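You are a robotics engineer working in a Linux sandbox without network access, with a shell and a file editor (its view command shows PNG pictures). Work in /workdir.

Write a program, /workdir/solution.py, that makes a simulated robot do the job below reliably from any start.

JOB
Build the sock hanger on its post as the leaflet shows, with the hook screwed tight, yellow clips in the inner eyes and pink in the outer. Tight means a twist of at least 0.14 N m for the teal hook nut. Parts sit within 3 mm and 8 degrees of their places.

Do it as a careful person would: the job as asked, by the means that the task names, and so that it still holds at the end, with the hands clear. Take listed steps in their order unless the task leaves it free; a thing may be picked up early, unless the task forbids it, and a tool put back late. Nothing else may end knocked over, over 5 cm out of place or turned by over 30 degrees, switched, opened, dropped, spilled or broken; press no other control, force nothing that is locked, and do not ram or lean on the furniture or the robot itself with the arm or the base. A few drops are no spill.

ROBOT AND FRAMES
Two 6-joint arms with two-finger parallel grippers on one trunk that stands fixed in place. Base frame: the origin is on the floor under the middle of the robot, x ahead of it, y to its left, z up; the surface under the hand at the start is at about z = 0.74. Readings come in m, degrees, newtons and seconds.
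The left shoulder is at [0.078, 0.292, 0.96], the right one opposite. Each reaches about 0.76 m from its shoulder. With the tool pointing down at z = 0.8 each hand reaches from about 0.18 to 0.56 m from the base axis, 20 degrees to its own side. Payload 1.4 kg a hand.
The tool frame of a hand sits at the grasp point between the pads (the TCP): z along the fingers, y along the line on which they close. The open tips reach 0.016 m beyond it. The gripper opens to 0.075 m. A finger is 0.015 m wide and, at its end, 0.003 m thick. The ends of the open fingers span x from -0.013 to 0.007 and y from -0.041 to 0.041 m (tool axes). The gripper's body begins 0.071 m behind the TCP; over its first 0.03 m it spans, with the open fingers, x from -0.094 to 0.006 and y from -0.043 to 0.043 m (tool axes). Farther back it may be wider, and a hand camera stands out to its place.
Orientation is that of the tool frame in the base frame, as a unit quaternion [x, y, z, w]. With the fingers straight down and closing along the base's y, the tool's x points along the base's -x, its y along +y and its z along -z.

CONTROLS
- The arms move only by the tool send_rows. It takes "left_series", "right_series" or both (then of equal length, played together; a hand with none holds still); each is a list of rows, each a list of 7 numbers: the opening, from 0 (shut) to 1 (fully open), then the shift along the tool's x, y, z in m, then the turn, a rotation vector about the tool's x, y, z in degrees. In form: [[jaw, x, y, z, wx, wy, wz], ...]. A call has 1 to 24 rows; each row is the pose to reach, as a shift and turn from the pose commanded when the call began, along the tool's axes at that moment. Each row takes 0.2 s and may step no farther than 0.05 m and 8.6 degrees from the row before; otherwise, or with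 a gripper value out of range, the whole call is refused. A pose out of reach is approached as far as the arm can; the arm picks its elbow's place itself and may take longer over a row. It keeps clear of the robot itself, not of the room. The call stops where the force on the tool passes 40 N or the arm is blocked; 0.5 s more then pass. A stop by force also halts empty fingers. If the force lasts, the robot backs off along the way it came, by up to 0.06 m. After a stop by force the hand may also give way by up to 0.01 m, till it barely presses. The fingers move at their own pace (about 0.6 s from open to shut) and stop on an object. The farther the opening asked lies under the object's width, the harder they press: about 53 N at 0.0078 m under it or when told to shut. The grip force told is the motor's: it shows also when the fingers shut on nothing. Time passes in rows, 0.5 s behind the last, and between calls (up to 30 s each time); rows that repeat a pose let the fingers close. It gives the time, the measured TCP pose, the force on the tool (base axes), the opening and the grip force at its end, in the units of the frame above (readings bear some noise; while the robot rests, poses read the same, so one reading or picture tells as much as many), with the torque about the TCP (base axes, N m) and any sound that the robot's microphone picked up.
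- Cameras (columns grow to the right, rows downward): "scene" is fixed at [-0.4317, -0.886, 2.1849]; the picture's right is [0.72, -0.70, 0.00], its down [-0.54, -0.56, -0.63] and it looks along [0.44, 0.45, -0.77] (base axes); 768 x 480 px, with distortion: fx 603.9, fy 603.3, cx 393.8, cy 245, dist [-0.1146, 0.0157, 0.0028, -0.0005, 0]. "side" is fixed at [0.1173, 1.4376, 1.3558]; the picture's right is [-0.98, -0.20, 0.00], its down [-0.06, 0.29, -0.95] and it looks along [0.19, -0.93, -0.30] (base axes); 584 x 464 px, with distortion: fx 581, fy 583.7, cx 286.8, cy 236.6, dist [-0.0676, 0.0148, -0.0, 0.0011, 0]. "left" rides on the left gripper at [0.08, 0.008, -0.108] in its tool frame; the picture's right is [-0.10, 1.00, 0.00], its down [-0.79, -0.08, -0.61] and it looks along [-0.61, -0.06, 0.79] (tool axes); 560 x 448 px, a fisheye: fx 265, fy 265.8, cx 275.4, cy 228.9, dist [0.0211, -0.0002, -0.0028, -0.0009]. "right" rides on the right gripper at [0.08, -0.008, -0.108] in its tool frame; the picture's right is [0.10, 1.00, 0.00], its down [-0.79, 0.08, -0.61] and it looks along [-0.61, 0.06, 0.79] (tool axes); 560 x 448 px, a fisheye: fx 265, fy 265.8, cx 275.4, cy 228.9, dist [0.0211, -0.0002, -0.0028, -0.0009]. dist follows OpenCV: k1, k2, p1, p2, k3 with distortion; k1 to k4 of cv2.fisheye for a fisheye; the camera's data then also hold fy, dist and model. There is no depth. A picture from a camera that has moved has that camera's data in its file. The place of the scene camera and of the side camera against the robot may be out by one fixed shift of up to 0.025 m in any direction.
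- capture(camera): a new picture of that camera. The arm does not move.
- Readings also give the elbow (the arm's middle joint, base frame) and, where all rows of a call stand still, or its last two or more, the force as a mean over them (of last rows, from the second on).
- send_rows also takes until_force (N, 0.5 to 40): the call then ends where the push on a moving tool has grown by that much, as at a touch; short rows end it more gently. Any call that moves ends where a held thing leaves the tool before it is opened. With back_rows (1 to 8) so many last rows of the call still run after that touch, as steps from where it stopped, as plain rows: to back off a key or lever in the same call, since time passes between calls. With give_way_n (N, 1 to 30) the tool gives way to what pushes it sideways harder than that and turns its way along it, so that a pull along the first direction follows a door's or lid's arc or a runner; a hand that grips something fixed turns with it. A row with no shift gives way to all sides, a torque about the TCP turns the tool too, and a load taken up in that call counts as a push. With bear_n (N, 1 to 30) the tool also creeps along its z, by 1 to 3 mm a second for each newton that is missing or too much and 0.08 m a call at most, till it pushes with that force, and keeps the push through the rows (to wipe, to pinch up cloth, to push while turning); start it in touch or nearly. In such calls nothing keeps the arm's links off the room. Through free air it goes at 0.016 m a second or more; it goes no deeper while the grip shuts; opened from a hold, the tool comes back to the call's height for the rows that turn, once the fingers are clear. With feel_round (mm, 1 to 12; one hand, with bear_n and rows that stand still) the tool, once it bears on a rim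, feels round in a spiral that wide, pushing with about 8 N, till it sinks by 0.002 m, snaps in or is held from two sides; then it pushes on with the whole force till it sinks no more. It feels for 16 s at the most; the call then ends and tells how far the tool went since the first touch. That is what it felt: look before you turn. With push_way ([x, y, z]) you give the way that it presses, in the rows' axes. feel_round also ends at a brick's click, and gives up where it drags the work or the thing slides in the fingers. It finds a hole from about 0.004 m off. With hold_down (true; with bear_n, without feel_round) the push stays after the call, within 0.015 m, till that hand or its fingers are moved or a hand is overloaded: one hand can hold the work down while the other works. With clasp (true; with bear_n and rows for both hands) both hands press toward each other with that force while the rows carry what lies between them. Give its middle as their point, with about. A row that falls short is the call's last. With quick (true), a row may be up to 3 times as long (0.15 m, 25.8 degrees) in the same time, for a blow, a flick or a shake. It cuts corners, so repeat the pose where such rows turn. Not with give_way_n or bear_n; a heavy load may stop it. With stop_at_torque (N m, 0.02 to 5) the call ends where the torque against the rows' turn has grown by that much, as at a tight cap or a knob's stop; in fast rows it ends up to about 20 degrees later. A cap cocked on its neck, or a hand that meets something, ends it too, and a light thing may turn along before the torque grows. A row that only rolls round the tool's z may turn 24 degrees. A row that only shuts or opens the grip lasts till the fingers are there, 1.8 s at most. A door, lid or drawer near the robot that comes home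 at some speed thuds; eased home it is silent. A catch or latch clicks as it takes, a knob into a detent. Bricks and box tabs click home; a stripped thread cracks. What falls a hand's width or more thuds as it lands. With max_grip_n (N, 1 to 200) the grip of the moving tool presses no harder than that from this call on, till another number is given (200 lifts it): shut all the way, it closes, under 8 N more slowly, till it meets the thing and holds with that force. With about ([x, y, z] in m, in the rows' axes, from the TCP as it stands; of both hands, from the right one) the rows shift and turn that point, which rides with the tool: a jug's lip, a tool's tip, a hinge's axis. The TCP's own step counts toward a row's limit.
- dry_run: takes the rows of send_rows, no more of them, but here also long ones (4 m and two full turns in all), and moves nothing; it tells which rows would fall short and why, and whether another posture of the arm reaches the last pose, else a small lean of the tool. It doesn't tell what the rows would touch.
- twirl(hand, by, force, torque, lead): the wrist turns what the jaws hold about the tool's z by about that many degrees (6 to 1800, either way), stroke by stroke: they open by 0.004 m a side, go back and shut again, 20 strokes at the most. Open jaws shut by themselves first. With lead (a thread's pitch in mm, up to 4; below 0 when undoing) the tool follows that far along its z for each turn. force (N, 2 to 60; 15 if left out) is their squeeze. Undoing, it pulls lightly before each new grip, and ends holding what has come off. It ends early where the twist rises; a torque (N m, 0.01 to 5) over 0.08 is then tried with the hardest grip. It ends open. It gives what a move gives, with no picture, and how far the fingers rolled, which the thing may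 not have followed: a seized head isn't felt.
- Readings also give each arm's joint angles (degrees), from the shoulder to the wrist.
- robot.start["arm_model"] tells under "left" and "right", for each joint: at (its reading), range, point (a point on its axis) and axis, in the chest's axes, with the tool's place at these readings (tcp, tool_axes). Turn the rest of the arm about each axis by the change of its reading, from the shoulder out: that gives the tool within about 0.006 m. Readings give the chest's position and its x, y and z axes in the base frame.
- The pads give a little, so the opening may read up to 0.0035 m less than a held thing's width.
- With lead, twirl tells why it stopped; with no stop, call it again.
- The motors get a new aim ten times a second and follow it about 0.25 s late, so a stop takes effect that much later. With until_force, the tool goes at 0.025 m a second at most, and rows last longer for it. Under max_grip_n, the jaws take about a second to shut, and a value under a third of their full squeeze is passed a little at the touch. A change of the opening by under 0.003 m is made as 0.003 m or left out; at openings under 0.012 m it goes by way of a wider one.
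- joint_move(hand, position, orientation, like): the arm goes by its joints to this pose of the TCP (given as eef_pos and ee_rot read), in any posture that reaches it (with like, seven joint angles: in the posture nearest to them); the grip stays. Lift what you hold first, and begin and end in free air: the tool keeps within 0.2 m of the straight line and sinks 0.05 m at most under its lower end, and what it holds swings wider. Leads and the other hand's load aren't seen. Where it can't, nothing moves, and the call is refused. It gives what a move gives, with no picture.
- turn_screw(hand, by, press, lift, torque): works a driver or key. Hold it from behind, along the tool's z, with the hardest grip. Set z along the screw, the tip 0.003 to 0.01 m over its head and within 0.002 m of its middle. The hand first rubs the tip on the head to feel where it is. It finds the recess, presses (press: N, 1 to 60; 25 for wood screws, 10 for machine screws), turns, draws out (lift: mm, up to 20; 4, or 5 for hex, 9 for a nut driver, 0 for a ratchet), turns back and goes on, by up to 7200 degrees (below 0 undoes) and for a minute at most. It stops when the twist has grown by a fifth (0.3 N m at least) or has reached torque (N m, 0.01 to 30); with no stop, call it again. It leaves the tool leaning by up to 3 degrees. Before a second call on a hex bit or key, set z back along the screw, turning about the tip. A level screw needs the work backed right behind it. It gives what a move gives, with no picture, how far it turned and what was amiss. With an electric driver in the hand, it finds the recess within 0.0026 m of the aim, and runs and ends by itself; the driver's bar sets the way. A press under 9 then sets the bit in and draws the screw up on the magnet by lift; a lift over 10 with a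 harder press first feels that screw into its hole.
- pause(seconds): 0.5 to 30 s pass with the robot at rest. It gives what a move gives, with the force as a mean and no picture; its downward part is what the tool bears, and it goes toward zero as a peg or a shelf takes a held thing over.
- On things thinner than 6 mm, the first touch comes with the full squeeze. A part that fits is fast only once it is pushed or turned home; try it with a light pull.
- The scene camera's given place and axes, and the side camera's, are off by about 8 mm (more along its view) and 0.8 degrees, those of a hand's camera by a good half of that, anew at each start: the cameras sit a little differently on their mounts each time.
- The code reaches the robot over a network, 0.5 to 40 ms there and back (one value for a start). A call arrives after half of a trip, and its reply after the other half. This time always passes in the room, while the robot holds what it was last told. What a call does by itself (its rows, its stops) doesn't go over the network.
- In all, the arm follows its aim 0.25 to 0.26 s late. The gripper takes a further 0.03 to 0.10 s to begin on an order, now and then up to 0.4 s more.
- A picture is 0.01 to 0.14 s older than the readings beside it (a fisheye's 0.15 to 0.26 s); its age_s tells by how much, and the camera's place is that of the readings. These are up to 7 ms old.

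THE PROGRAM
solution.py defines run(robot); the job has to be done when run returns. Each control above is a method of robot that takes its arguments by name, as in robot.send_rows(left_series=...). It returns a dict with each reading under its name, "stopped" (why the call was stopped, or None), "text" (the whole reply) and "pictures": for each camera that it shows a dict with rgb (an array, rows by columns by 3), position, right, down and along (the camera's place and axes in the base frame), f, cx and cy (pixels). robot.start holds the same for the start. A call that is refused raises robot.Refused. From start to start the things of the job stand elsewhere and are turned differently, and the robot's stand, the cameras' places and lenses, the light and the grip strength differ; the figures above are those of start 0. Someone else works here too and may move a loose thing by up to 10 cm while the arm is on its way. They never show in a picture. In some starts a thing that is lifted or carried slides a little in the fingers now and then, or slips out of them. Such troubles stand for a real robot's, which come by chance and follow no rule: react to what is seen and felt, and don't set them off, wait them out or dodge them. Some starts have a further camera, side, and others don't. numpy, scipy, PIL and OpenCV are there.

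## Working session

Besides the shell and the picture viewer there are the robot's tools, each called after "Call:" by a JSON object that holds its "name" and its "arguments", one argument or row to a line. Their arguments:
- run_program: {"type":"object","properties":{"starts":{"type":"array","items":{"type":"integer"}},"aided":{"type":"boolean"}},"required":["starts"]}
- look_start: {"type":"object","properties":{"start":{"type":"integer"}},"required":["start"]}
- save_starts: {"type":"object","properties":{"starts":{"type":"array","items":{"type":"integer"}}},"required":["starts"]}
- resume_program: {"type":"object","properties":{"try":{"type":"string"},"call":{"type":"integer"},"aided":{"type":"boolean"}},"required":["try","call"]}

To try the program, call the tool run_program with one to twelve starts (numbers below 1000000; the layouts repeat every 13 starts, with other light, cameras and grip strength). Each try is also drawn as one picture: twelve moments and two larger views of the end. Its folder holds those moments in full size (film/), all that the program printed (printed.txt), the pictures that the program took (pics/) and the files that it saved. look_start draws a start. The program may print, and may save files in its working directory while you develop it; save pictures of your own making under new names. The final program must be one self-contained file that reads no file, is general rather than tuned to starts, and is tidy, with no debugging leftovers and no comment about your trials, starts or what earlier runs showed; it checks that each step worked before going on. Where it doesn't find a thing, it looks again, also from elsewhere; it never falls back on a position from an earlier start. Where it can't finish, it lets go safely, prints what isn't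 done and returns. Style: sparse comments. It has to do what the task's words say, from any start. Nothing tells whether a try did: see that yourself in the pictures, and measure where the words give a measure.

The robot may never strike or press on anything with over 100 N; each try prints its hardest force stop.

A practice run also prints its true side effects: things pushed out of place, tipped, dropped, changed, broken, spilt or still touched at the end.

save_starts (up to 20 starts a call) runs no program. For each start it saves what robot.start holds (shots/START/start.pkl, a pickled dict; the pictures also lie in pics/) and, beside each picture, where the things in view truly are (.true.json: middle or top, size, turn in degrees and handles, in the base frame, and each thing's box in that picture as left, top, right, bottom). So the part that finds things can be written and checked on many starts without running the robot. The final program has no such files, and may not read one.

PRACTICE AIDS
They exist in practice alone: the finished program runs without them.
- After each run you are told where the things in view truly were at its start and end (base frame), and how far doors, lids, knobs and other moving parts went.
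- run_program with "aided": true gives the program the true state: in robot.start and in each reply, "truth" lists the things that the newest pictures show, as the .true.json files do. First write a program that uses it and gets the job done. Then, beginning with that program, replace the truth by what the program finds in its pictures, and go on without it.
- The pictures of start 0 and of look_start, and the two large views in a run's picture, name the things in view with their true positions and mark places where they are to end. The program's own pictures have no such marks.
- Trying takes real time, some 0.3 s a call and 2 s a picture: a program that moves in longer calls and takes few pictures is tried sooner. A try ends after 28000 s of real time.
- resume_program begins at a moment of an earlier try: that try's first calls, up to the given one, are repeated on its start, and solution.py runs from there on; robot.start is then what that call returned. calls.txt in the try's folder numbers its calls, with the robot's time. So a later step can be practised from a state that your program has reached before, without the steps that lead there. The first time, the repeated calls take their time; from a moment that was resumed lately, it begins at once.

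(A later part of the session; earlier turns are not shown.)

```bash
cd /workdir/src; cat c_models.py e_arm.py
```

```text
from b_solids import *


# ---------------------------------------------------------------- the kit, in mm from the floor under the hub

TABLE_TOP, MAT_TOP, RAIL_TOP, DECK = 740, 749, 759, 817
SLOTS = np.radians([45, -45, 135, -135])
RACKS, RACK_HOLES = (-95, 15), (-205, -259, -313, -367)
PEG, INNER_EYE, OUTER_EYE = 20.1, 54.6, 114.6
ARM_THICK, DISC_THICK = 10, 8
NUT_SEAT, THREAD, STUD_TOP = 835, 6.4, 847
RING, RING_HEIGHT = 19.9, 55.7
AIRER = -535 * MM


def board_shape():
    solids = [box(WOOD, (-170, 130), (-410, 410), (TABLE_TOP, MAT_TOP - 0.4), step=9 * MM),
              box(GREY, (-165, 125), (-405, 405), (MAT_TOP - 0.5, MAT_TOP), step=9 * MM),
              box(WOOD, (-20, 20), (-20, 20), (MAT_TOP, 811)),
              upright(WOOD, 65, 335, MAT_TOP, 760, 3.5), upright(WOOD, 65, 235, MAT_TOP, 765, 3.5),
              upright(WOOD, 65, 235, MAT_TOP, 757, 10)]
    solids += [box(WOOD, (99, 111), (-5, 5), (MAT_TOP, DECK), spin(EZ, angle)) for angle in SLOTS]
    solids += [box(WOOD, (x - 4, x + 4), (175, 395), (MAT_TOP, RAIL_TOP), step=6 * MM) for x in (-118, -28)]
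    for x in RACKS:
        solids.append(box(WOOD, (x - 14, x + 14), (-397, -175), (DECK - 8, DECK), step=6 * MM))
        solids += [box(WOOD, (x - 14, x + 14), (y, y + 10), (MAT_TOP, DECK - 8)) for y in (-397, -185)]
    return Shape(solids)


def hub_shape():
    solids = [upright(WHITE, 0, 0, 811, DECK, 29), upright(STEEL, 0, 0, DECK, STUD_TOP, 4)]
    solids += [upright(WHITE, PEG * math.cos(angle), PEG * math.sin(angle), DECK, 824, 2.7) for angle in SLOTS]
    wall = [(7.6, 7.6)] + [(29 * math.cos(a), 29 * math.sin(a)) for a in np.linspace(15.2, 74.8, 7) * DEG]
    wall = np.array([(x, y, z) for x, y in wall for z in (DECK, 826)]) * MM
    return Shape(solids + [hull(WHITE, apply(spin(EZ, angle), wall)) for angle in SLOTS])


def arm_shape():
    """The origin lies under the root hole, x runs to the eyes."""
    wide, high = (-7, 7), (0, ARM_THICK)
    return Shape([box(TEAL, (-7.5, -3.3), wide, high), upright(TEAL, 0, 0, *high, 5, 3.3),
                  box(TEAL, (-3.3, 3.3), (3.3, 7), high), box(TEAL, (-3.3, 3.3), (-7, -3.3), high),
                  box(TEAL, (3.3, INNER_EYE - 8.6), wide, high), upright(TEAL, INNER_EYE, 0, *high, 13, 8.6),
                  box(TEAL, (INNER_EYE + 8.6, OUTER_EYE - 8.6), wide, high), upright(TEAL, OUTER_EYE, 0, *high, 13, 8.6)])


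def disc_shape():
    """Its rim may look lighter or darker than its face."""
    return Shape([upright(WHITE, 0, 0, DISC_THICK - 0.4, DISC_THICK, 28.5, 5), upright(RIM, 0, 0, 0, DISC_THICK - 0.4, 28.5, 5)])


def clip_shape(colour):
    """The origin lies under the head."""
    def peg(*cuts):
        return hull(colour, np.array([(x * wide, y * 4, z) for wide, z in cuts for x in (-1, 1) for y in (-1, 1)]) * MM, 3 * MM)

    return Shape([upright(colour, 0, 0, 0, 12.2, 10.6), upright(colour, 0, 0, 12.2, 14, 9), upright(colour, 0, 0, -10.3, 0, 7.5),
                  upright(colour, 0, 0, -13.7, -10.3, 2), peg((6.4, -13.7), (4.5, -37.5)), peg((4.5, -37.5), (5.3, -49), (2.9, -60))])


def nut_shape():
    """The origin lies under the bore, the hook opens toward x."""
    bend = [(RING * math.cos(a), 0, RING_HEIGHT + RING * math.sin(a)) for a in np.linspace(218.5, -10, 13) * DEG]
    path = [(0, 0, 20), (0, 0, 29.8)] + bend
    return Shape([upright(TEAL, 0, 0, 0, 17.5, 13.8), upright(TEAL, 0, 0, 17.5, 20, 11.5)]
                 + [tube(TEAL, a, b, 3.5, rims=b is path[-1]) for a, b in zip(path, path[1:])])


# Cross-sections of a finger: z, x of its front edge, y of its pad at that edge and at the back, y of its outer face.
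FINGER = np.array([(16, -3.9, 0.3, 0.25, 2.8), (8, -9.4, -0.1, 0.25, 4.25), (-2, -18.7, 0.2, 0.4, 5.95),
                   (-11, -26.3, 0.7, 0.9, 7.4), (-23, -40.4, 2.1, 1.6, 12.15), (-34, -67, 1.3, 2.3, 16.7),
                   (-44, -90, 0.3, 2.9, 20.8), (-56, -90, 3, 3.6, 25.35)])


def finger_shape(side):
    cuts = [[(front, side * pad, z), (front, side * (pad + 2), z), (7.15 - z / 110, side * heel, z),
             (7.15 - z / 110, side * outer, z)] for z, front, pad, heel, outer in FINGER]
    return Shape([hull(BLACK, np.array(a + b) * MM, 2 * MM) for a, b in zip(cuts, cuts[1:])])


BOARD, HUB = board_shape(), hub_shape()
TABLE = Shape([box(WOOD, (-225, 420), (-515, 515), (700, TABLE_TOP), step=20 * MM)])
FIXED = [(BOARD, np.eye(4)), (HUB, np.eye(4)), (TABLE, np.eye(4))]
FINGERS = {side: finger_shape(side) for side in (1, -1)}
PALM = Shape([box(BLACK, (-94, 11), (-70, 70), (-200, -53), step=20 * MM)])


def gripper_items(tool, width):
    return [(shape, tool @ frame(side * width / 2 * EY)) for side, shape in FINGERS.items()] + [(PALM, tool)]


def placed(x, y, z, turn=0.0):
    return frame(np.array([x, y, z]) * MM) @ spin(EZ, turn)


def resting(height, tilt=0, roll=0):
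    return placed(0, 0, height) @ spin(EX, tilt * DEG) @ spin(EZ, roll * DEG)


def turns(count):
    return spin(EZ, np.arange(count) * 2 * math.pi / count)


class Kind:
    """A sort of loose part: its shape, the ways it can lie, where it can be stowed, and the turns that don't change it."""

    def __init__(self, name, count, shape, rests, stows, symmetries):
        self.name, self.count, self.shape, self.colour = name, count, shape, shape.colour[0]
        self.rests, self.stows, self.symmetries = np.array(rests), np.array(stows), np.array(symmetries)
        self.round = len(symmetries) > 2
        cloud = np.random.default_rng(0).uniform(shape.low, shape.high, (20000, 3))
        depth = -shape.distance(cloud)
        self.core, self.centre = thinned(cloud[depth > 1.2 * MM], 60), cloud[depth > 0].mean(0)
        edges = shape.edges[:, 0]
        self.skin = thinned(edges[shape.distance(edges) > -0.3 * MM], 220)


ARM = Kind("hanger arm", 4, arm_shape(), [resting(0)],
           [placed(x, y, RAIL_TOP, turn) for x, turn in ((-135, 0), (-11, math.pi)) for y in np.arange(199, 380, 28.5)],
           [np.eye(4), resting(ARM_THICK, 180)])
DISC = Kind("clamp disc", 1, disc_shape(), [resting(0)], [placed(65, 235, 757)], turns(24))
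NUT = Kind("hook nut", 1, nut_shape(), [resting(0), resting(16.5, 102), resting(16.5, -102)],
           [placed(65, 335, MAT_TOP)], [np.eye(4)])
CLIPS = [Kind(f"{name} clip", 4, clip_shape(colour), [resting(10.2, 84), resting(10.2, 84, 90)],
              [placed(x, y, DECK, math.pi / 2) for x in RACKS for y in RACK_HOLES], turns(24))
         for name, colour in (("yellow", YELLOW), ("pink", PINK))]
KINDS = [ARM, DISC, NUT] + CLIPS

ARM_PLACES = spin(EZ, SLOTS) @ placed(PEG, 0, DECK)
EYES = {CLIPS[0]: placed(INNER_EYE, 0, ARM_THICK), CLIPS[1]: placed(OUTER_EYE, 0, ARM_THICK)}
PLACES = {ARM: ARM_PLACES, DISC: placed(0, 0, DECK + ARM_THICK)[None], NUT: placed(0, 0, NUT_SEAT + THREAD)[None],
          **{kind: ARM_PLACES @ eye for kind, eye in EYES.items()}}
ENTRIES = {ARM: (9,), DISC: (20,), NUT: (STUD_TOP + 1 - NUT_SEAT - THREAD,), CLIPS[0]: (60, 46, 10), CLIPS[1]: (60, 46, 10)}
LOOKALIKES = {ARM: placed(INNER_EYE + OUTER_EYE, 0, 0, math.pi), NUT: spin(EZ, math.pi)}
from d_view import *
from dbg import *  # dbg


# ---------------------------------------------------------------- one arm

OPENING = 0.075
FRICTION_LAG = np.radians([0.18, 0.7, 0.5, 0.6, 0.4, 0.35])


class Calibration:
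    """Kalman filter for how the tool truly lies against the board, given the joint readings.

    The state holds the shoulder's pose, the joints' offsets, sag and play, and what is left over near the last look.
    """

    LEFT_OVER = spread(0.7, 0.15)

    def __init__(self, hand, board):
        self.hand, self.shoulder = hand, inv(board) @ frame(SHOULDER[hand])
        self.state = np.r_[np.zeros(12), np.radians([0, 0, 0.3, 0.45, 1, 0, -0.2, -0.05, 0, -0.05, 0, -0.03]), np.zeros(6)]
        self.cover = block_diag(spread(20, (1, 1, 3)), np.diag(np.radians(
            [1, 2, 3, 3, 3, 3, 0.01, 0.15, 0.2, 0.4, 0.7, 0.01, 0.12, 0.06, 0.06, 0.1, 0.12, 0.12]) ** 2), self.LEFT_OVER)

    def base(self):
        return nudged(self.shoulder, self.state[:6]) @ frame(-SHOULDER[self.hand])

    def true_joints(self, q, way):
        q = q + self.state[6:12]
        return q + self.state[12:18] * weight_torques(self.hand, q) + self.state[18:24] * way

    def tool(self, q, way):
        return nudged(self.base() @ forward(self.hand, self.true_joints(q, way)), self.state[24:])

    def rough_joints(self, tools):
        return inverse(self.hand, inv(self.base()) @ tools) - self.state[6:12] - self.state[12:18] * [0, 8, 5, 0.5, 0, 0]

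    def bent_joints(self, tools):
        """How the joints truly stand, given that the TCP reads about right in the middle of the workspace."""
        middle = np.radians([0, 35, 85, 55, 0, 0])
        shift = (forward(self.hand, middle) - forward(self.hand, self.true_joints(middle, 0)))[:3, 3]
        return inverse(self.hand, shifted(inv(self.base()) @ tools, shift))

    def bounded(self, q):
        """Joint readings near the given ones that the arm can take up."""
        for _ in range(3):
            q = np.clip(q, *(LIMITS + [DEG, -DEG]).T)
            true = self.bent_joints(self.tool(q, 0))
            q = q + np.clip(true, *(TRUE_LIMITS + [2 * DEG, -2 * DEG]).T) - true
        return np.clip(q, *(LIMITS + [DEG, -DEG]).T)

    def joints(self, tool, way):
        true = inverse(self.hand, inv(self.base()) @ nudged(tool, -self.state[24:]))
        q = true - self.state[6:12]
        for _ in range(2):
            q = q + true - self.true_joints(q, way)
        return q

    def slopes(self, q, way, point):
        tip, base = self.tool(q, way)[:3, 3], self.base()
        J = np.kron(np.eye(2), base[:3, :3]) @ jacobian(self.hand, self.true_joints(q, way))
        load = weight_torques(self.hand, q + self.state[6:12])
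        return lever(point - tip) @ np.hstack([lever(tip - apply(base, SHOULDER[self.hand])), J, J * load, J * way, np.eye(6)])

    def moved(self, angle):
        kept = np.r_[np.ones(24), np.full(6, math.exp(-angle / 0.5) * 0.97)]
        self.state *= kept
        self.cover *= np.outer(kept, kept)
        self.cover[24:, 24:] += (1 - kept[-1] ** 2) * self.LEFT_OVER

    def board_shift(self, shift, turn):
        """What it adds to the covariance if the board may have slid by so much."""
        to_shoulder = lever(self.shoulder[:3, 3])
        return block_diag(to_shoulder @ spread((shift, shift, 0), (0, 0, turn)) @ to_shoulder.T, np.zeros((24, 24)))

    def board_moved(self, motion):
        self.shoulder, self.state[:6] = inv(motion) @ nudged(self.shoulder, self.state[:6]), 0
        self.cover += self.board_shift(5, 1.2)

    def correct(self, H, step, posterior):
        prior = H @ self.cover @ H.T
        gain = self.cover @ H.T @ np.linalg.inv(prior)
        self.state += gain @ step
        self.cover -= gain @ (prior - posterior) @ gain.T


class Arm:
    def __init__(self, robot, hand):
        self.robot, self.hand = robot, hand
        self.q = read_joints(robot.start, hand)
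        self.aim, self.way, self.lag = self.q.copy(), np.zeros(6), np.outer([-1, 1], FRICTION_LAG)
        self.reply, self.jaw, self.width = robot.start, 1.0, robot.start[hand + "_width"]
        self.view = View(robot.start["pictures"][hand])
        self.mount = inv(forward(hand, self.q)) @ self.view.pose
        self.calibration = Calibration(hand, np.eye(4))
        self.held, self.hold, self.holds, self.grip, self.opening = None, None, [], 0.0, OPENING

    @property
    def tool(self):
        return self.calibration.tool(self.q, self.way)

    @property
    def gripping(self):
        return self.width > max(self.grip - 5 * MM, 2.5 * MM)

    def carry_along(self):
        if self.held:
            self.held.pose = self.tool @ self.hold

    def reading(self, name):
        return np.array(self.reply[f"{self.hand}_{name}"])

    def note(self, reply):
        q = read_joints(reply, self.hand)
        if abs(q - self.q).max() > 0.05 * DEG:
            self.calibration.moved(np.linalg.norm(q - self.q))
        self.reply, self.q, self.width = reply, q, reply[self.hand + "_width"]
        self.carry_along()

    def picture(self):
        view = View(self.robot.capture(camera=self.hand)["pictures"][self.hand])
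        view.pose, view.mount, view.width = self.tool @ self.mount, self.mount, self.width
        return view

    def send(self, aims, **options):
        """Plays commanded joint angles as rows; False if the call was stopped."""
        poses = inv(forward(self.hand, self.aim)) @ forward(self.hand, np.array(aims))
        rows = np.column_stack([np.full(len(poses), self.jaw), poses[:, :3, 3], rotvec(poses[:, :3, :3]) / DEG])
        self.note(self.robot.send_rows(**{self.hand + "_series": rows.tolist()}, **options))
        self.aim = np.array(aims[-1])
        if self.reply["stopped"] or "bear_n" in options:
            self.relax()
        return not self.reply["stopped"]

    def relax(self):
        """Commands the pose that the arm has, so that it stops pressing and its command is known again."""
        reply, self.aim = self.reply, self.q.copy()
        pose = forward(self.hand, self.aim)
        self.note(self.robot.joint_move(hand=self.hand, position=pose[:3, 3].tolist(), like=list(reply[self.hand + "_joint angles"]),
                                        orientation=Rotation.from_matrix(pose[:3, :3]).as_quat().tolist()))
        self.reply = {**self.reply, "stopped": reply["stopped"], "text": reply["text"]}

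    def short_steps(self, start, end):
        step = gap(forward(self.hand, end), forward(self.hand, start))
        if np.linalg.norm(step[:3]) < 0.049 and np.linalg.norm(step[3:]) < 8.5 * DEG and abs(end - start).max() < 20 * DEG:
            return [end]
        return self.short_steps(start, (start + end) / 2) + self.short_steps((start + end) / 2, end)

    def follow(self, path, free=True, **options):
        """Runs through joint readings, leading each joint by its friction; False if it didn't get there."""
        start, aims, last, way = self.q, [self.aim], self.q, np.zeros(6)
        path = np.clip(path, *LIMITS.T)
        for q in path:
            moving = abs(q - last) > 0.06 * DEG
            way, last = np.where(moving, np.sign(q - last), way), np.where(moving, q, last)
            aims += self.short_steps(aims[-1], q + self.lead(way))
        self.way = np.where(way == 0, self.way, way)
        aims += aims[-1:]
        before = self.aim.copy()  # dbg
        if not all(self.send(aims[i:i + 24], **options) for i in range(1, len(aims), 24)):
            return False
        record(self.hand, start, np.array(path), before, self.aim.copy(), self.q.copy(), self.lead(way), way, free)  # dbg
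        miss = gap(forward(self.hand, self.q), forward(self.hand, path[-1]))
        if free and (np.linalg.norm(miss[:3]) > 13 * MM or np.linalg.norm(miss[3:]) > 3 * DEG):
            self.relax()
            return False
        if free and len(path) > 2:
            joints = np.nonzero(abs(path[-1] - path[-3]) > 0.5 * DEG)[0]
            self.lag[(way[joints] > 0).astype(int), joints] += 0.12 * np.clip(path[-1] - self.q, -0.5 * DEG, 0.5 * DEG)[joints]
        return True

    def lead(self, way):
        return np.where(way > 0, self.lag[1], self.lag[0]) * abs(way)

    def sweep(self, goal, pace=1.0):
        """Goes to joint readings on a straight line among the joints."""
        poses = forward(self.hand, np.linspace(self.q, goal, 9))
        steps = np.array([gap(b, a) for a, b in zip(poses, poses[1:])])
        length = np.maximum(np.linalg.norm(steps[:, :3], axis=1) / 0.04, np.linalg.norm(steps[:, 3:], axis=1) / (7.5 * DEG))
        count = 1 + int(8 * length.max() / pace)
        shares = np.interp(np.arange(1, count + 3), [0, 1, count + 1, count + 2], [0, 0.3, count - 0.3, count]) / count
        return self.follow(self.q + shares[:, None] * (goal - self.q))

    def glide(self, goal, pace=8 * MM, free=True, **options):
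        """Takes the tool straight to a pose."""
        step = gap(self.tool, goal)
        count = max(3, math.ceil(max(np.linalg.norm(step[:3]), np.linalg.norm(step[3:]) * 0.1) / pace))
        change = self.calibration.joints(goal, self.way) - self.calibration.joints(nudged(goal, step * 0.2), self.way)
        way = np.where(abs(change) > 0.012 * DEG, np.sign(change), self.way)
        rests = (1 + np.cos(np.arange(1, count + 1) / count * math.pi)) / 2
        return self.follow([self.calibration.joints(nudged(goal, step * rest), way) for rest in rests], free, **options)

    def trace(self, tools, free=True, **options):
        """Takes the tool through poses."""
        return self.follow([self.calibration.joints(tool, self.way) for tool in tools], free, **options)

    def set_jaw(self, width, **options):
        jaw, self.jaw = self.jaw, float(np.clip(width / OPENING, 0, 1))
        if jaw != self.jaw:
            self.send([self.aim], **options)
```

```bash
cd /workdir/src; cat f_world.py h_job.py
```

```text
from e_arm import *


# ---------------------------------------------------------------- where things are

def floor_spots(xs, ys):
    """Points of the fixed things, as seen from far above, and their colours."""
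    eye = 10 * EZ
    rays = unit(np.array([(x, y, MAT_TOP) for x in xs for y in ys]) * MM - eye)
    depth, colour, _ = Scene(FIXED).cast(eye, rays)
    return eye + rays * np.where(colour == ROOM, -(eye[2] - TABLE_TOP * MM) / rays[:, 2], depth)[:, None], colour


def find_mount(views):
    """The camera's pose on the hand, from the outline of the fingers at several openings."""
    def trace(pose, span):
        for view in views:
            view.pose = pose
        return [Outline(view, Scene(gripper_items(np.eye(4), view.width)), [0, 1], span) for view in views]

    return align(trace, views[0].mount, spread(3.5, 0.25), -1, spans=(30, 6, 3, 3))


def rough_camera(view, cover, rng):
    """The camera pose from which floor, table and mat lie as the picture shows them."""
    spots, colour = floor_spots(np.arange(-295, 180, 30), np.arange(-570, 571, 30))
    expected = [np.select([colour == WOOD, colour == ROOM], [1, floor], mat) for floor, mat in ((0, 0.4), (0.3, 0))]
    shown = (view.render([])[0] > 0.3).astype(np.float32)
    rgb = unclipped(view.rgb)
    warmth = rgb @ ([1, 1, -2] / np.percentile(rgb[shown > 0], 40, axis=0))
    images = [np.float32(np.clip(warmth, *np.percentile(warmth[shown > 0], [10, 92]))), view.rgb[..., 0]]

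    def score(poses, blur):
        pixels = view.pixels(apply(inv(poses), spots))
        weight = view.sample(pixels, shown) * view.inside(pixels) + 1e-6
        total = 0
        for image, model in zip(images, expected):
            pair = [view.sample(pixels, cv2.GaussianBlur(image, (0, 0), blur)), model + 0 * weight]
            pair = [v - np.average(v, axis=1, weights=weight)[:, None] for v in pair]
            sums = [(weight * pair[i] * pair[j]).sum(1) for i, j in ((0, 1), (0, 0), (1, 1))]
            total = total + sums[0] / np.sqrt(sums[1] * sums[2] + 1e-9)
        steps = np.c_[(poses - view.pose)[:, :3, 3], rotvec(poses[:, :3, :3] @ view.pose[:3, :3].T)]
        return total * weight.mean(1) ** 0.3 - 0.02 * (steps @ np.linalg.inv(cover) * steps).sum(1)

    poses = nudged(view.pose, rng.multivariate_normal(np.zeros(6), cover, 3000))
    return anneal(score, poses, [(25, 2, 6), (15, 1.5, 5), (10, 1, 4), (6, 0.7, 3), (4, 0.4, 2)], rng, tries=600)[0][0]


LEVEL, FREE = np.array([1, 1, 0, 0, 0, 1]), np.ones(6)


def doubt(kind, pose, shift, turn):
    """Covariance of a part's pose; a round one may have any turn about its own axis."""
    own = np.r_[0, 0, 0, pose[:3, 2]] * 35 * DEG * kind.round
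    return spread(shift, turn) + np.outer(own, own)


def apart(kind, first, second):
    """How far two poses of a part differ, at the worst of its points."""
    points = kind.core[:6] * ([0, 0, 1] if kind.round else [1, 0, 0] if kind is ARM else 1)
    points = points + ARM_THICK / 2 * MM * EZ * (kind is ARM)
    return np.linalg.norm(apply(first - second, points), axis=-1).max(-1)


def supported(kind, pose, cover):
    """Raises a fitted pose that is sunk into a seat or the mat, the way in which the fit is least sure."""
    seats = np.concatenate([kind.stows, PLACES[kind][:4 * (kind is not NUT)]])
    middles, middle = apply(seats, kind.centre[None])[:, 0], apply(pose, kind.centre)
    seated = np.linalg.norm(middles - middle, axis=1) < 8 * MM
    point = middle if seated.any() else min(apply(pose, kind.skin), key=lambda point: point[2])
    floor = middles[seated][0, 2] if seated.any() else (MAT_TOP if on_board(point, -5 * MM) else TABLE_TOP) * MM
    height = lever(point - pose[:3, 3])[2]
    return nudged(pose, cover @ height / (height @ cover @ height) * np.clip(floor - point[2], 0, 4 * MM))


class Part:
    def __init__(self, kind, pose, cover):
        self.kind, self.pose, self.cover = kind, pose, cover

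    @property
    def item(self):
        return self.kind.shape, self.pose

    @property
    def face_up(self):
        return max(self.pose @ self.kind.symmetries, key=lambda pose: pose[2, 2])

    @property
    def centre(self):
        return apply(self.pose, self.kind.centre)


class Evidence:
    """The pixels of a colour in one picture that no known thing accounts for."""

    def __init__(self, world, view, colour, without):
        self.view = view
        depth, painted, _ = view.render(world.items(without))
        rows, columns = np.nonzero(view.mask(colour))
        shown = np.zeros(depth.shape, np.uint8)
        shown[rows, columns] = 1
        foreign = (painted == ROOM) | (depth == 0) | (cv2.dilate(np.uint8(painted == colour), np.ones((7, 7))) > 0)
        foreign[rows, columns] |= world.from_leaflet(view.on_level(np.column_stack([columns, rows]), TABLE_TOP * MM)) < -8 * MM
        self.spare = cv2.morphologyEx(shown * ~foreign, cv2.MORPH_OPEN, np.ones((2, 2)))
        self.outside = cv2.distanceTransform(1 - self.spare, cv2.DIST_L2, 3)
        unclear = np.where(shown, foreign, view.possible(colour))
        self.depth = np.float32(np.where(unclear, 0, np.minimum(depth, 9)))

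    def score(self, points, blur):
        view = self.view
        pixels = view.project(points)
        value = np.maximum(1 - view.sample(pixels, self.outside) / blur, -1)
        seen = np.linalg.norm(points - view.pose[:3, 3], axis=-1) < view.sample(pixels, self.depth) + 4 * MM
        return np.where(seen & view.inside(pixels), value, 0).mean(1)

    def tally(self, kind, pose):
        """Of the pixels that the part would cover: how many show its colour, and how many clearly don't."""
        view = self.view
        corners = view.project(apply(pose, kind.skin))
        low, high = np.maximum(corners.min(0), 0).astype(int), np.minimum(corners.max(0) + 1, self.depth.shape[::-1]).astype(int)
        x, y = (a.ravel() for a in np.meshgrid(np.arange(low[0], high[0]), np.arange(low[1], high[1])))
        depth, colour, _ = Scene([(kind.shape, pose)]).cast(view.pose[:3, 3], view.rays(np.column_stack([x, y])))
        outside = self.outside[y, x][(depth < self.depth[y, x] + 2 * MM) & (colour == kind.colour)]
        return np.array([(outside == 0).sum(), (outside > 1.5).sum()])

    def guesses(self, kind, count, tumbled, rng):
        """Poses that put some point of the part on a spare pixel."""
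        pixels = np.argwhere(self.spare)[:, ::-1]
        if len(pixels) < 10:
            return np.zeros((0, 4, 4))
        poses = spin(EZ, rng.uniform(0, 2 * math.pi, count)) @ kind.rests[rng.integers(len(kind.rests), size=count)]
        floor = rng.choice([TABLE_TOP, MAT_TOP, MAT_TOP, RAIL_TOP if kind is ARM else MAT_TOP], count)
        if tumbled:
            poses[::2, :3, :3] = Rotation.random(len(poses[::2]), rng).as_matrix()
            floor = TABLE_TOP + 100 * rng.random(count) ** 2
        anchors = np.einsum("nij,nj->ni", poses[:, :3, :3], kind.core[rng.integers(len(kind.core), size=count)])
        heights = floor * MM + poses[:, 2, 3] + anchors[:, 2]
        poses[:, :3, 3] = self.view.on_level(pixels[rng.integers(len(pixels), size=count)], heights[:, None]) - anchors
        return poses


class World:
    """The parts that were found, and how far back the table is known to be bare, in the board's frame."""

    BACK = np.stack(np.meshgrid(np.arange(175, 300, 5), np.arange(-500, 501, 20), TABLE_TOP), -1)[:, :, 0] * MM

    def __init__(self):
        self.parts, self.rng = [], np.random.default_rng(0)
        self.bare = np.zeros(self.BACK.shape[:2], bool)
        self.foot = self.BACK[:, 0, 0]

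    def of(self, kind):
        return [part for part in self.parts if part.kind is kind]

    def missing(self, kind):
        return kind.count - len(self.of(kind))

    def items(self, without=None):
        return FIXED + [part.item for part in self.parts if part is not without]

    def scene(self, view, first=(), without=None):
        return Scene(list(first) + self.items(without) + gripper_items(view.tool, view.width))

    def note_table(self, view):
        pixels = view.project(self.BACK)
        plain = cv2.erode(np.float32(view.mask(WOOD) | view.mask(TEAL)), np.ones((2, 2)))
        self.bare |= view.inside(pixels) & (view.sample(pixels, plain) > 0.4)
        clear = np.cumprod(self.bare, axis=1).sum(1)
        self.foot = self.BACK[0, 0, 0] + 5 * MM * minimum_filter1d(clear, 5)

    def from_leaflet(self, points):
        """Distance from the leaflet, which leans back from where the bare table ends."""
        return np.interp(points[..., 1], self.BACK[:, 0, 1], self.foot) + 0.3 * (points[..., 2] - TABLE_TOP * MM) - points[..., 0]

    def distance(self, points, without=None, far=15 * MM):
        """Signed distance of points from all things, up to a limit."""
        flat = points.reshape(-1, 3)
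        result = np.minimum(np.minimum(self.from_leaflet(flat), flat[:, 1] - AIRER), far)
        for shape, T in self.items(without):
            corners = apply(T, list(itertools.product(*zip(shape.low, shape.high))))
            near = within(flat, corners.min(0) - far, corners.max(0) + far)
            result[near] = np.minimum(result[near], shape.distance(apply(inv(T), flat[near]), far))
        return result.reshape(points.shape[:-1])

    def place_camera(self, view, prior, cover, held=None, **options):
        """Fits the camera's pose to the outline of the board and the hub."""
        hold = held and inv(view.pose) @ held.pose

        def trace(pose, span):
            view.pose = pose
            if held:
                held.pose = pose @ hold
            return [Outline(view, self.scene(view), [0, 1], span)]

        return align(trace, prior, cover, -1, **options)

    def fit(self, kind, views, prior, cover, without=None, **options):
        """Fits a part's pose to its outline."""
        def trace(pose, span):
            return [Outline(view, self.scene(view, [(kind.shape, pose)], without), [0], span, 300) for view in views]

        return align(trace, prior, cover, **options)

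    def absence(self, kind, views, pose, without):
        """The share of a part's visible surface at which the pictures clearly show something else."""
        wrong, total = 0, 10
        for view in views:
            pixels = view.project(apply(pose, np.concatenate([kind.core, (kind.core + kind.core[::-1]) / 2, kind.skin])))
            pixels = pixels[view.inside(pixels)]
            _, colour, owner = self.scene(view, [(kind.shape, pose)], without).cast(view.pose[:3, 3], view.rays(pixels))
            x, y = pixels[(owner == 0) & (colour == kind.colour)].round().astype(int).T
            possible = cv2.dilate(np.uint8(view.possible(kind.colour)), np.ones((5, 5)))
            wrong, total = wrong + (possible[y, x] == 0).sum(), total + len(x)
        return wrong / total

    def search(self, kind, views, without=None):
        """The best fit of one more part of this kind to pictures from several sides, or None."""
        evidence = [Evidence(self, view, kind.colour, without) for view in views]

        def score(poses, blur):
            points = apply(poses, kind.core)
            sunk = np.maximum(TABLE_TOP * MM - points[..., 2].min(1), 0) / (15 * MM)
            return sum(e.score(points, blur) - sunk for e in evidence) - 9 * ~on_table(poses[:, :3, 3])

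        def trials():
            seats = np.concatenate([kind.stows, PLACES[kind]])
            yield from ((pose, 1.5, 1.5, 1.15) for pose in seats[score(seats, 3) > 0.15])
            for freedom, shift, turn, favour in ((LEVEL, (3, 3, 0.8), (2, 2, 6), 1.0), (FREE, 3, 6, 0.85)):
                poses = np.concatenate([e.guesses(kind, 5000 // len(views), freedom is FREE, self.rng) for e in evidence])
                poses = poses[np.argsort(-score(poses, 5))[:400]] if len(poses) else poses
                for _ in range(3):
                    if len(poses):
                        near = apart(kind, poses, poses[0]) < 25 * MM
                        found, values = anneal(score, poses[near], [(6, 10, 5), (4, 7, 3), (2.5, 4, 2), (1.5, 3, 1.5), (1, 1, 1)],
                                               self.rng, 20, 300, freedom)
                        poses = poses[~near]
                        twins = [found[0]] + ([found[0] @ LOOKALIKES[kind]] if kind in LOOKALIKES else [])
                        yield from ((pose, shift, turn, favour) for pose in twins if values[0] > 0.2)

        best, most = None, 0
        for pose, shift, turn, favour in trials():
            fit = self.fit(kind, views, pose, doubt(kind, pose, shift, turn), without, spans=(9, 6, 3))
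            shown, missing = sum(e.tally(kind, fit.pose) for e in evidence)
            if favour > 1 and fit.share > 0.75 and fit.count > 50 and shown > 100 + 20 * missing and apart(kind, pose, fit.pose) < 3 * MM:
                return fit
            room = self.distance(apply(fit.pose, kind.skin), without).min()
            value = (shown - 2 * missing) * favour * math.sqrt(fit.share) * (1 if favour > 1 or abs(room) < 3 * MM else 0.7)
            if value > most and shown > 100 and fit.share > 0.5 and fit.count > 25:
                best, most = fit, value
        return best


def on_table(points):
    return (points[:, 0] > -0.24) & (points[:, 0] < 0.3) & (abs(points[:, 1]) < 0.53)


def on_board(points, margin):
    return (abs(points[..., 0] + 0.02) < 0.15 + margin) & (abs(points[..., 1]) < 0.41 + margin)
from g_plan import *
from dbg import *  # dbg


# ---------------------------------------------------------------- seeing and moving

PARKED = {"left": np.radians([50, 5, 88, 78, 0, 0]), "right": np.radians([-50, 5, 88, 78, 0, 0])}
SURVEY = np.array([(-40, -330, 770), (-40, -200, 770), (-70, 260, 760), (50, 350, 760)]) * MM
SEARCH = np.array([(x, y, 760) for y in (370, 190, 0, -190, -370) for x in (-120, 90)]) * MM
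BOARD_SLIDES = ((0.1, 0.02), (6, 1.5))
AROUND_SPOT = np.array([(x, y, 0) for x in (-50, -15, 15, 50) for y in (-40, 0, 40)]) * MM


class Mishap(Exception):
    pass


class Worker:
    """Finds the board and the parts, and moves the hands among them."""

    def __init__(self, robot):
        self.robot, self.world = robot, World()
        self.arms = [Arm(robot, hand) for hand in HANDS]
        self.planner = Planner(self.world, self.arms)

    def park(self, arm):
        if abs(arm.q - PARKED[arm.hand]).max() > 4 * DEG:
            self.travel(arm, PARKED[arm.hand])

    def travel(self, arm, joints):
        corners = self.planner.route(arm, joints)
        if corners is None:
            raise Mishap("no clear way for the hand")
        for corner in corners:
            if not arm.sweep(corner, 0.7 if arm.held else 1.0):
                raise Mishap(f"the hand was stopped: {arm.reply['stopped']}")

    def go(self, arm, joints):
        self.park(self.arms[arm is self.arms[0]])
        self.travel(arm, joints)

    def look(self, arm, view=None, start=None):
        """A picture whose camera is placed against the board; it also corrects the arm's calibration."""
        view, calibration = view or arm.picture(), arm.calibration
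        view.mount, prior = arm.mount, arm.tool @ arm.mount
        H = calibration.slopes(arm.q, arm.way, prior[:3, 3])
        fits = []
        for slide in BOARD_SLIDES:
            view.pose = prior
            arm.carry_along()
            cover = H @ (calibration.cover + calibration.board_shift(*slide)) @ H.T
            span = np.clip(800 * math.sqrt(np.trace(cover[:3, :3]) / 0.2 ** 2 + np.trace(cover[3:, 3:])), 9, 30)
            fits.append(self.world.place_camera(view, prior, cover, arm.held, start=start, spans=(round(span), 6, 3)[start is not None:]))
            log("look", arm.hand[0], "%.2f" % fits[-1].share, fits[-1].count, "span %d" % span, gap(fits[-1].pose @ inv(arm.mount), arm.tool) / U)  # dbg
            if fits[0].share > 0.65 or fits[0].total < 100:
                break
        slid = int(fits[-1].share > max(fits[0].share + 0.15, 0.65))
        fit = fits[slid]
        view.placed = fit.share > 0.5 and fit.count > 20
        if view.placed:
            for other in self.arms:
                other.calibration.cover += other.calibration.board_shift(*BOARD_SLIDES[slid])
            calibration.correct(H, gap(fit.pose, prior), fit.cover)
        view.pose = arm.tool @ arm.mount
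        arm.carry_along()
        view.balance(arm.view, self.world.items())
        arm.view = view
        self.world.note_table(view)
        keep(view, self.world)  # dbg
        return view

    def wake(self):
        """Calibrates each hand's camera on its fingers and finds the board with it."""
        for arm in self.arms:
            tool = forward(arm.hand, arm.q)
            if tool[2, 3] < 0.97:
                arm.sweep(inverse(arm.hand, shifted(tool, [-0.02, 0, 0.99 - tool[2, 3]])))
        self.arms[0].sweep(PARKED["left"])
        board, cover = frame([0.48, -0.2, 0]), spread((70, 90, 8), (1, 1, 5))
        for arm, sides in zip(self.arms[::-1], ((-0.3, -0.18, -0.4), (0.08, 0.2, 0.03))):
            for y in sides:
                arm.sweep(inverse(arm.hand, tool_pose([0.36, y, 0.97], 0, 5 * DEG)))
                views = []
                for width in (12 * MM, 40 * MM, OPENING):
                    arm.set_jaw(width)
                    views.append(arm.picture())
                arm.mount = find_mount(views).pose
                arm.calibration = Calibration(arm.hand, board)
                arm.calibration.cover[:6, :6] = cover
                if self.find_board(arm, views[-1]):
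                    break
            else:
                raise Mishap("the work board was not found")
            board, cover = inv(arm.calibration.base()), spread((30, 30, 8), (1, 1, 5))
            arm.sweep(PARKED[arm.hand])

    def find_board(self, arm, view):
        view.mount, view.pose = arm.mount, arm.tool @ arm.mount
        H = arm.calibration.slopes(arm.q, arm.way, view.pose[:3, 3])
        rough, fits = rough_camera(view, H @ arm.calibration.cover @ H.T, self.world.rng), []
        for shift in sorted(range(-280, 281, 35), key=abs):
            fits.append(self.world.place_camera(view, shifted(rough, shift * MM * EY), spread(12, 2.5)))
            if fits[-1].share > 0.65 and fits[-1].count > 150:
                break
        best = max(fits, key=lambda fit: fit.share * (fit.count > 150))
        log("board", [round(f.share, 2) for f in fits], best.count)  # dbg
        return best.share > 0.55 and self.look(arm, view, best.pose).placed

    def inspect(self, points, count, lowest=0.865):
        """Pictures of some points from different sides."""
        views, arms = [], self.arms
        for _ in range(count + 3):
            arm, joints = self.planner.viewpoint(arms, points, views, lowest)
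            with contextlib.suppress(Mishap):
                if arm and len(views) < count:
                    arms = [arm]
                    self.go(arm, joints)
                    arm.set_jaw(OPENING)
                    views.append(self.look(arm))
            if len(views) == count:
                break
        return views

    def discover(self, views):
        for kind in KINDS:
            while views and self.world.missing(kind):
                fit = self.world.search(kind, views)
                if fit is None:
                    break
                self.world.parts.append(Part(kind, supported(kind, fit.pose, fit.cover), fit.cover))
                log("FOUND", kind.name, show(fit.pose), "%.2f" % fit.share, fit.count)  # dbg

    def survey(self, near=None):
        """Looks over the board, first round a given point, until every part is found."""
        rounds = [SURVEY] + [[spot] for spot in SEARCH]
        if near is not None:
            rounds.insert(0, [np.r_[near[:2], min(near[2], 0.8)]])
        views = []
        for spots in rounds:
            new = [view for spot in spots for view in self.inspect(spot + AROUND_SPOT, 2 if len(spots) > 1 else 3)]
            if not any(view.placed for view in new):
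                self.wake()
            views += [view for view in new if view.placed]
            self.discover(views[-max(len(new), 6):])
            if not any(map(self.world.missing, KINDS)):
                return
```

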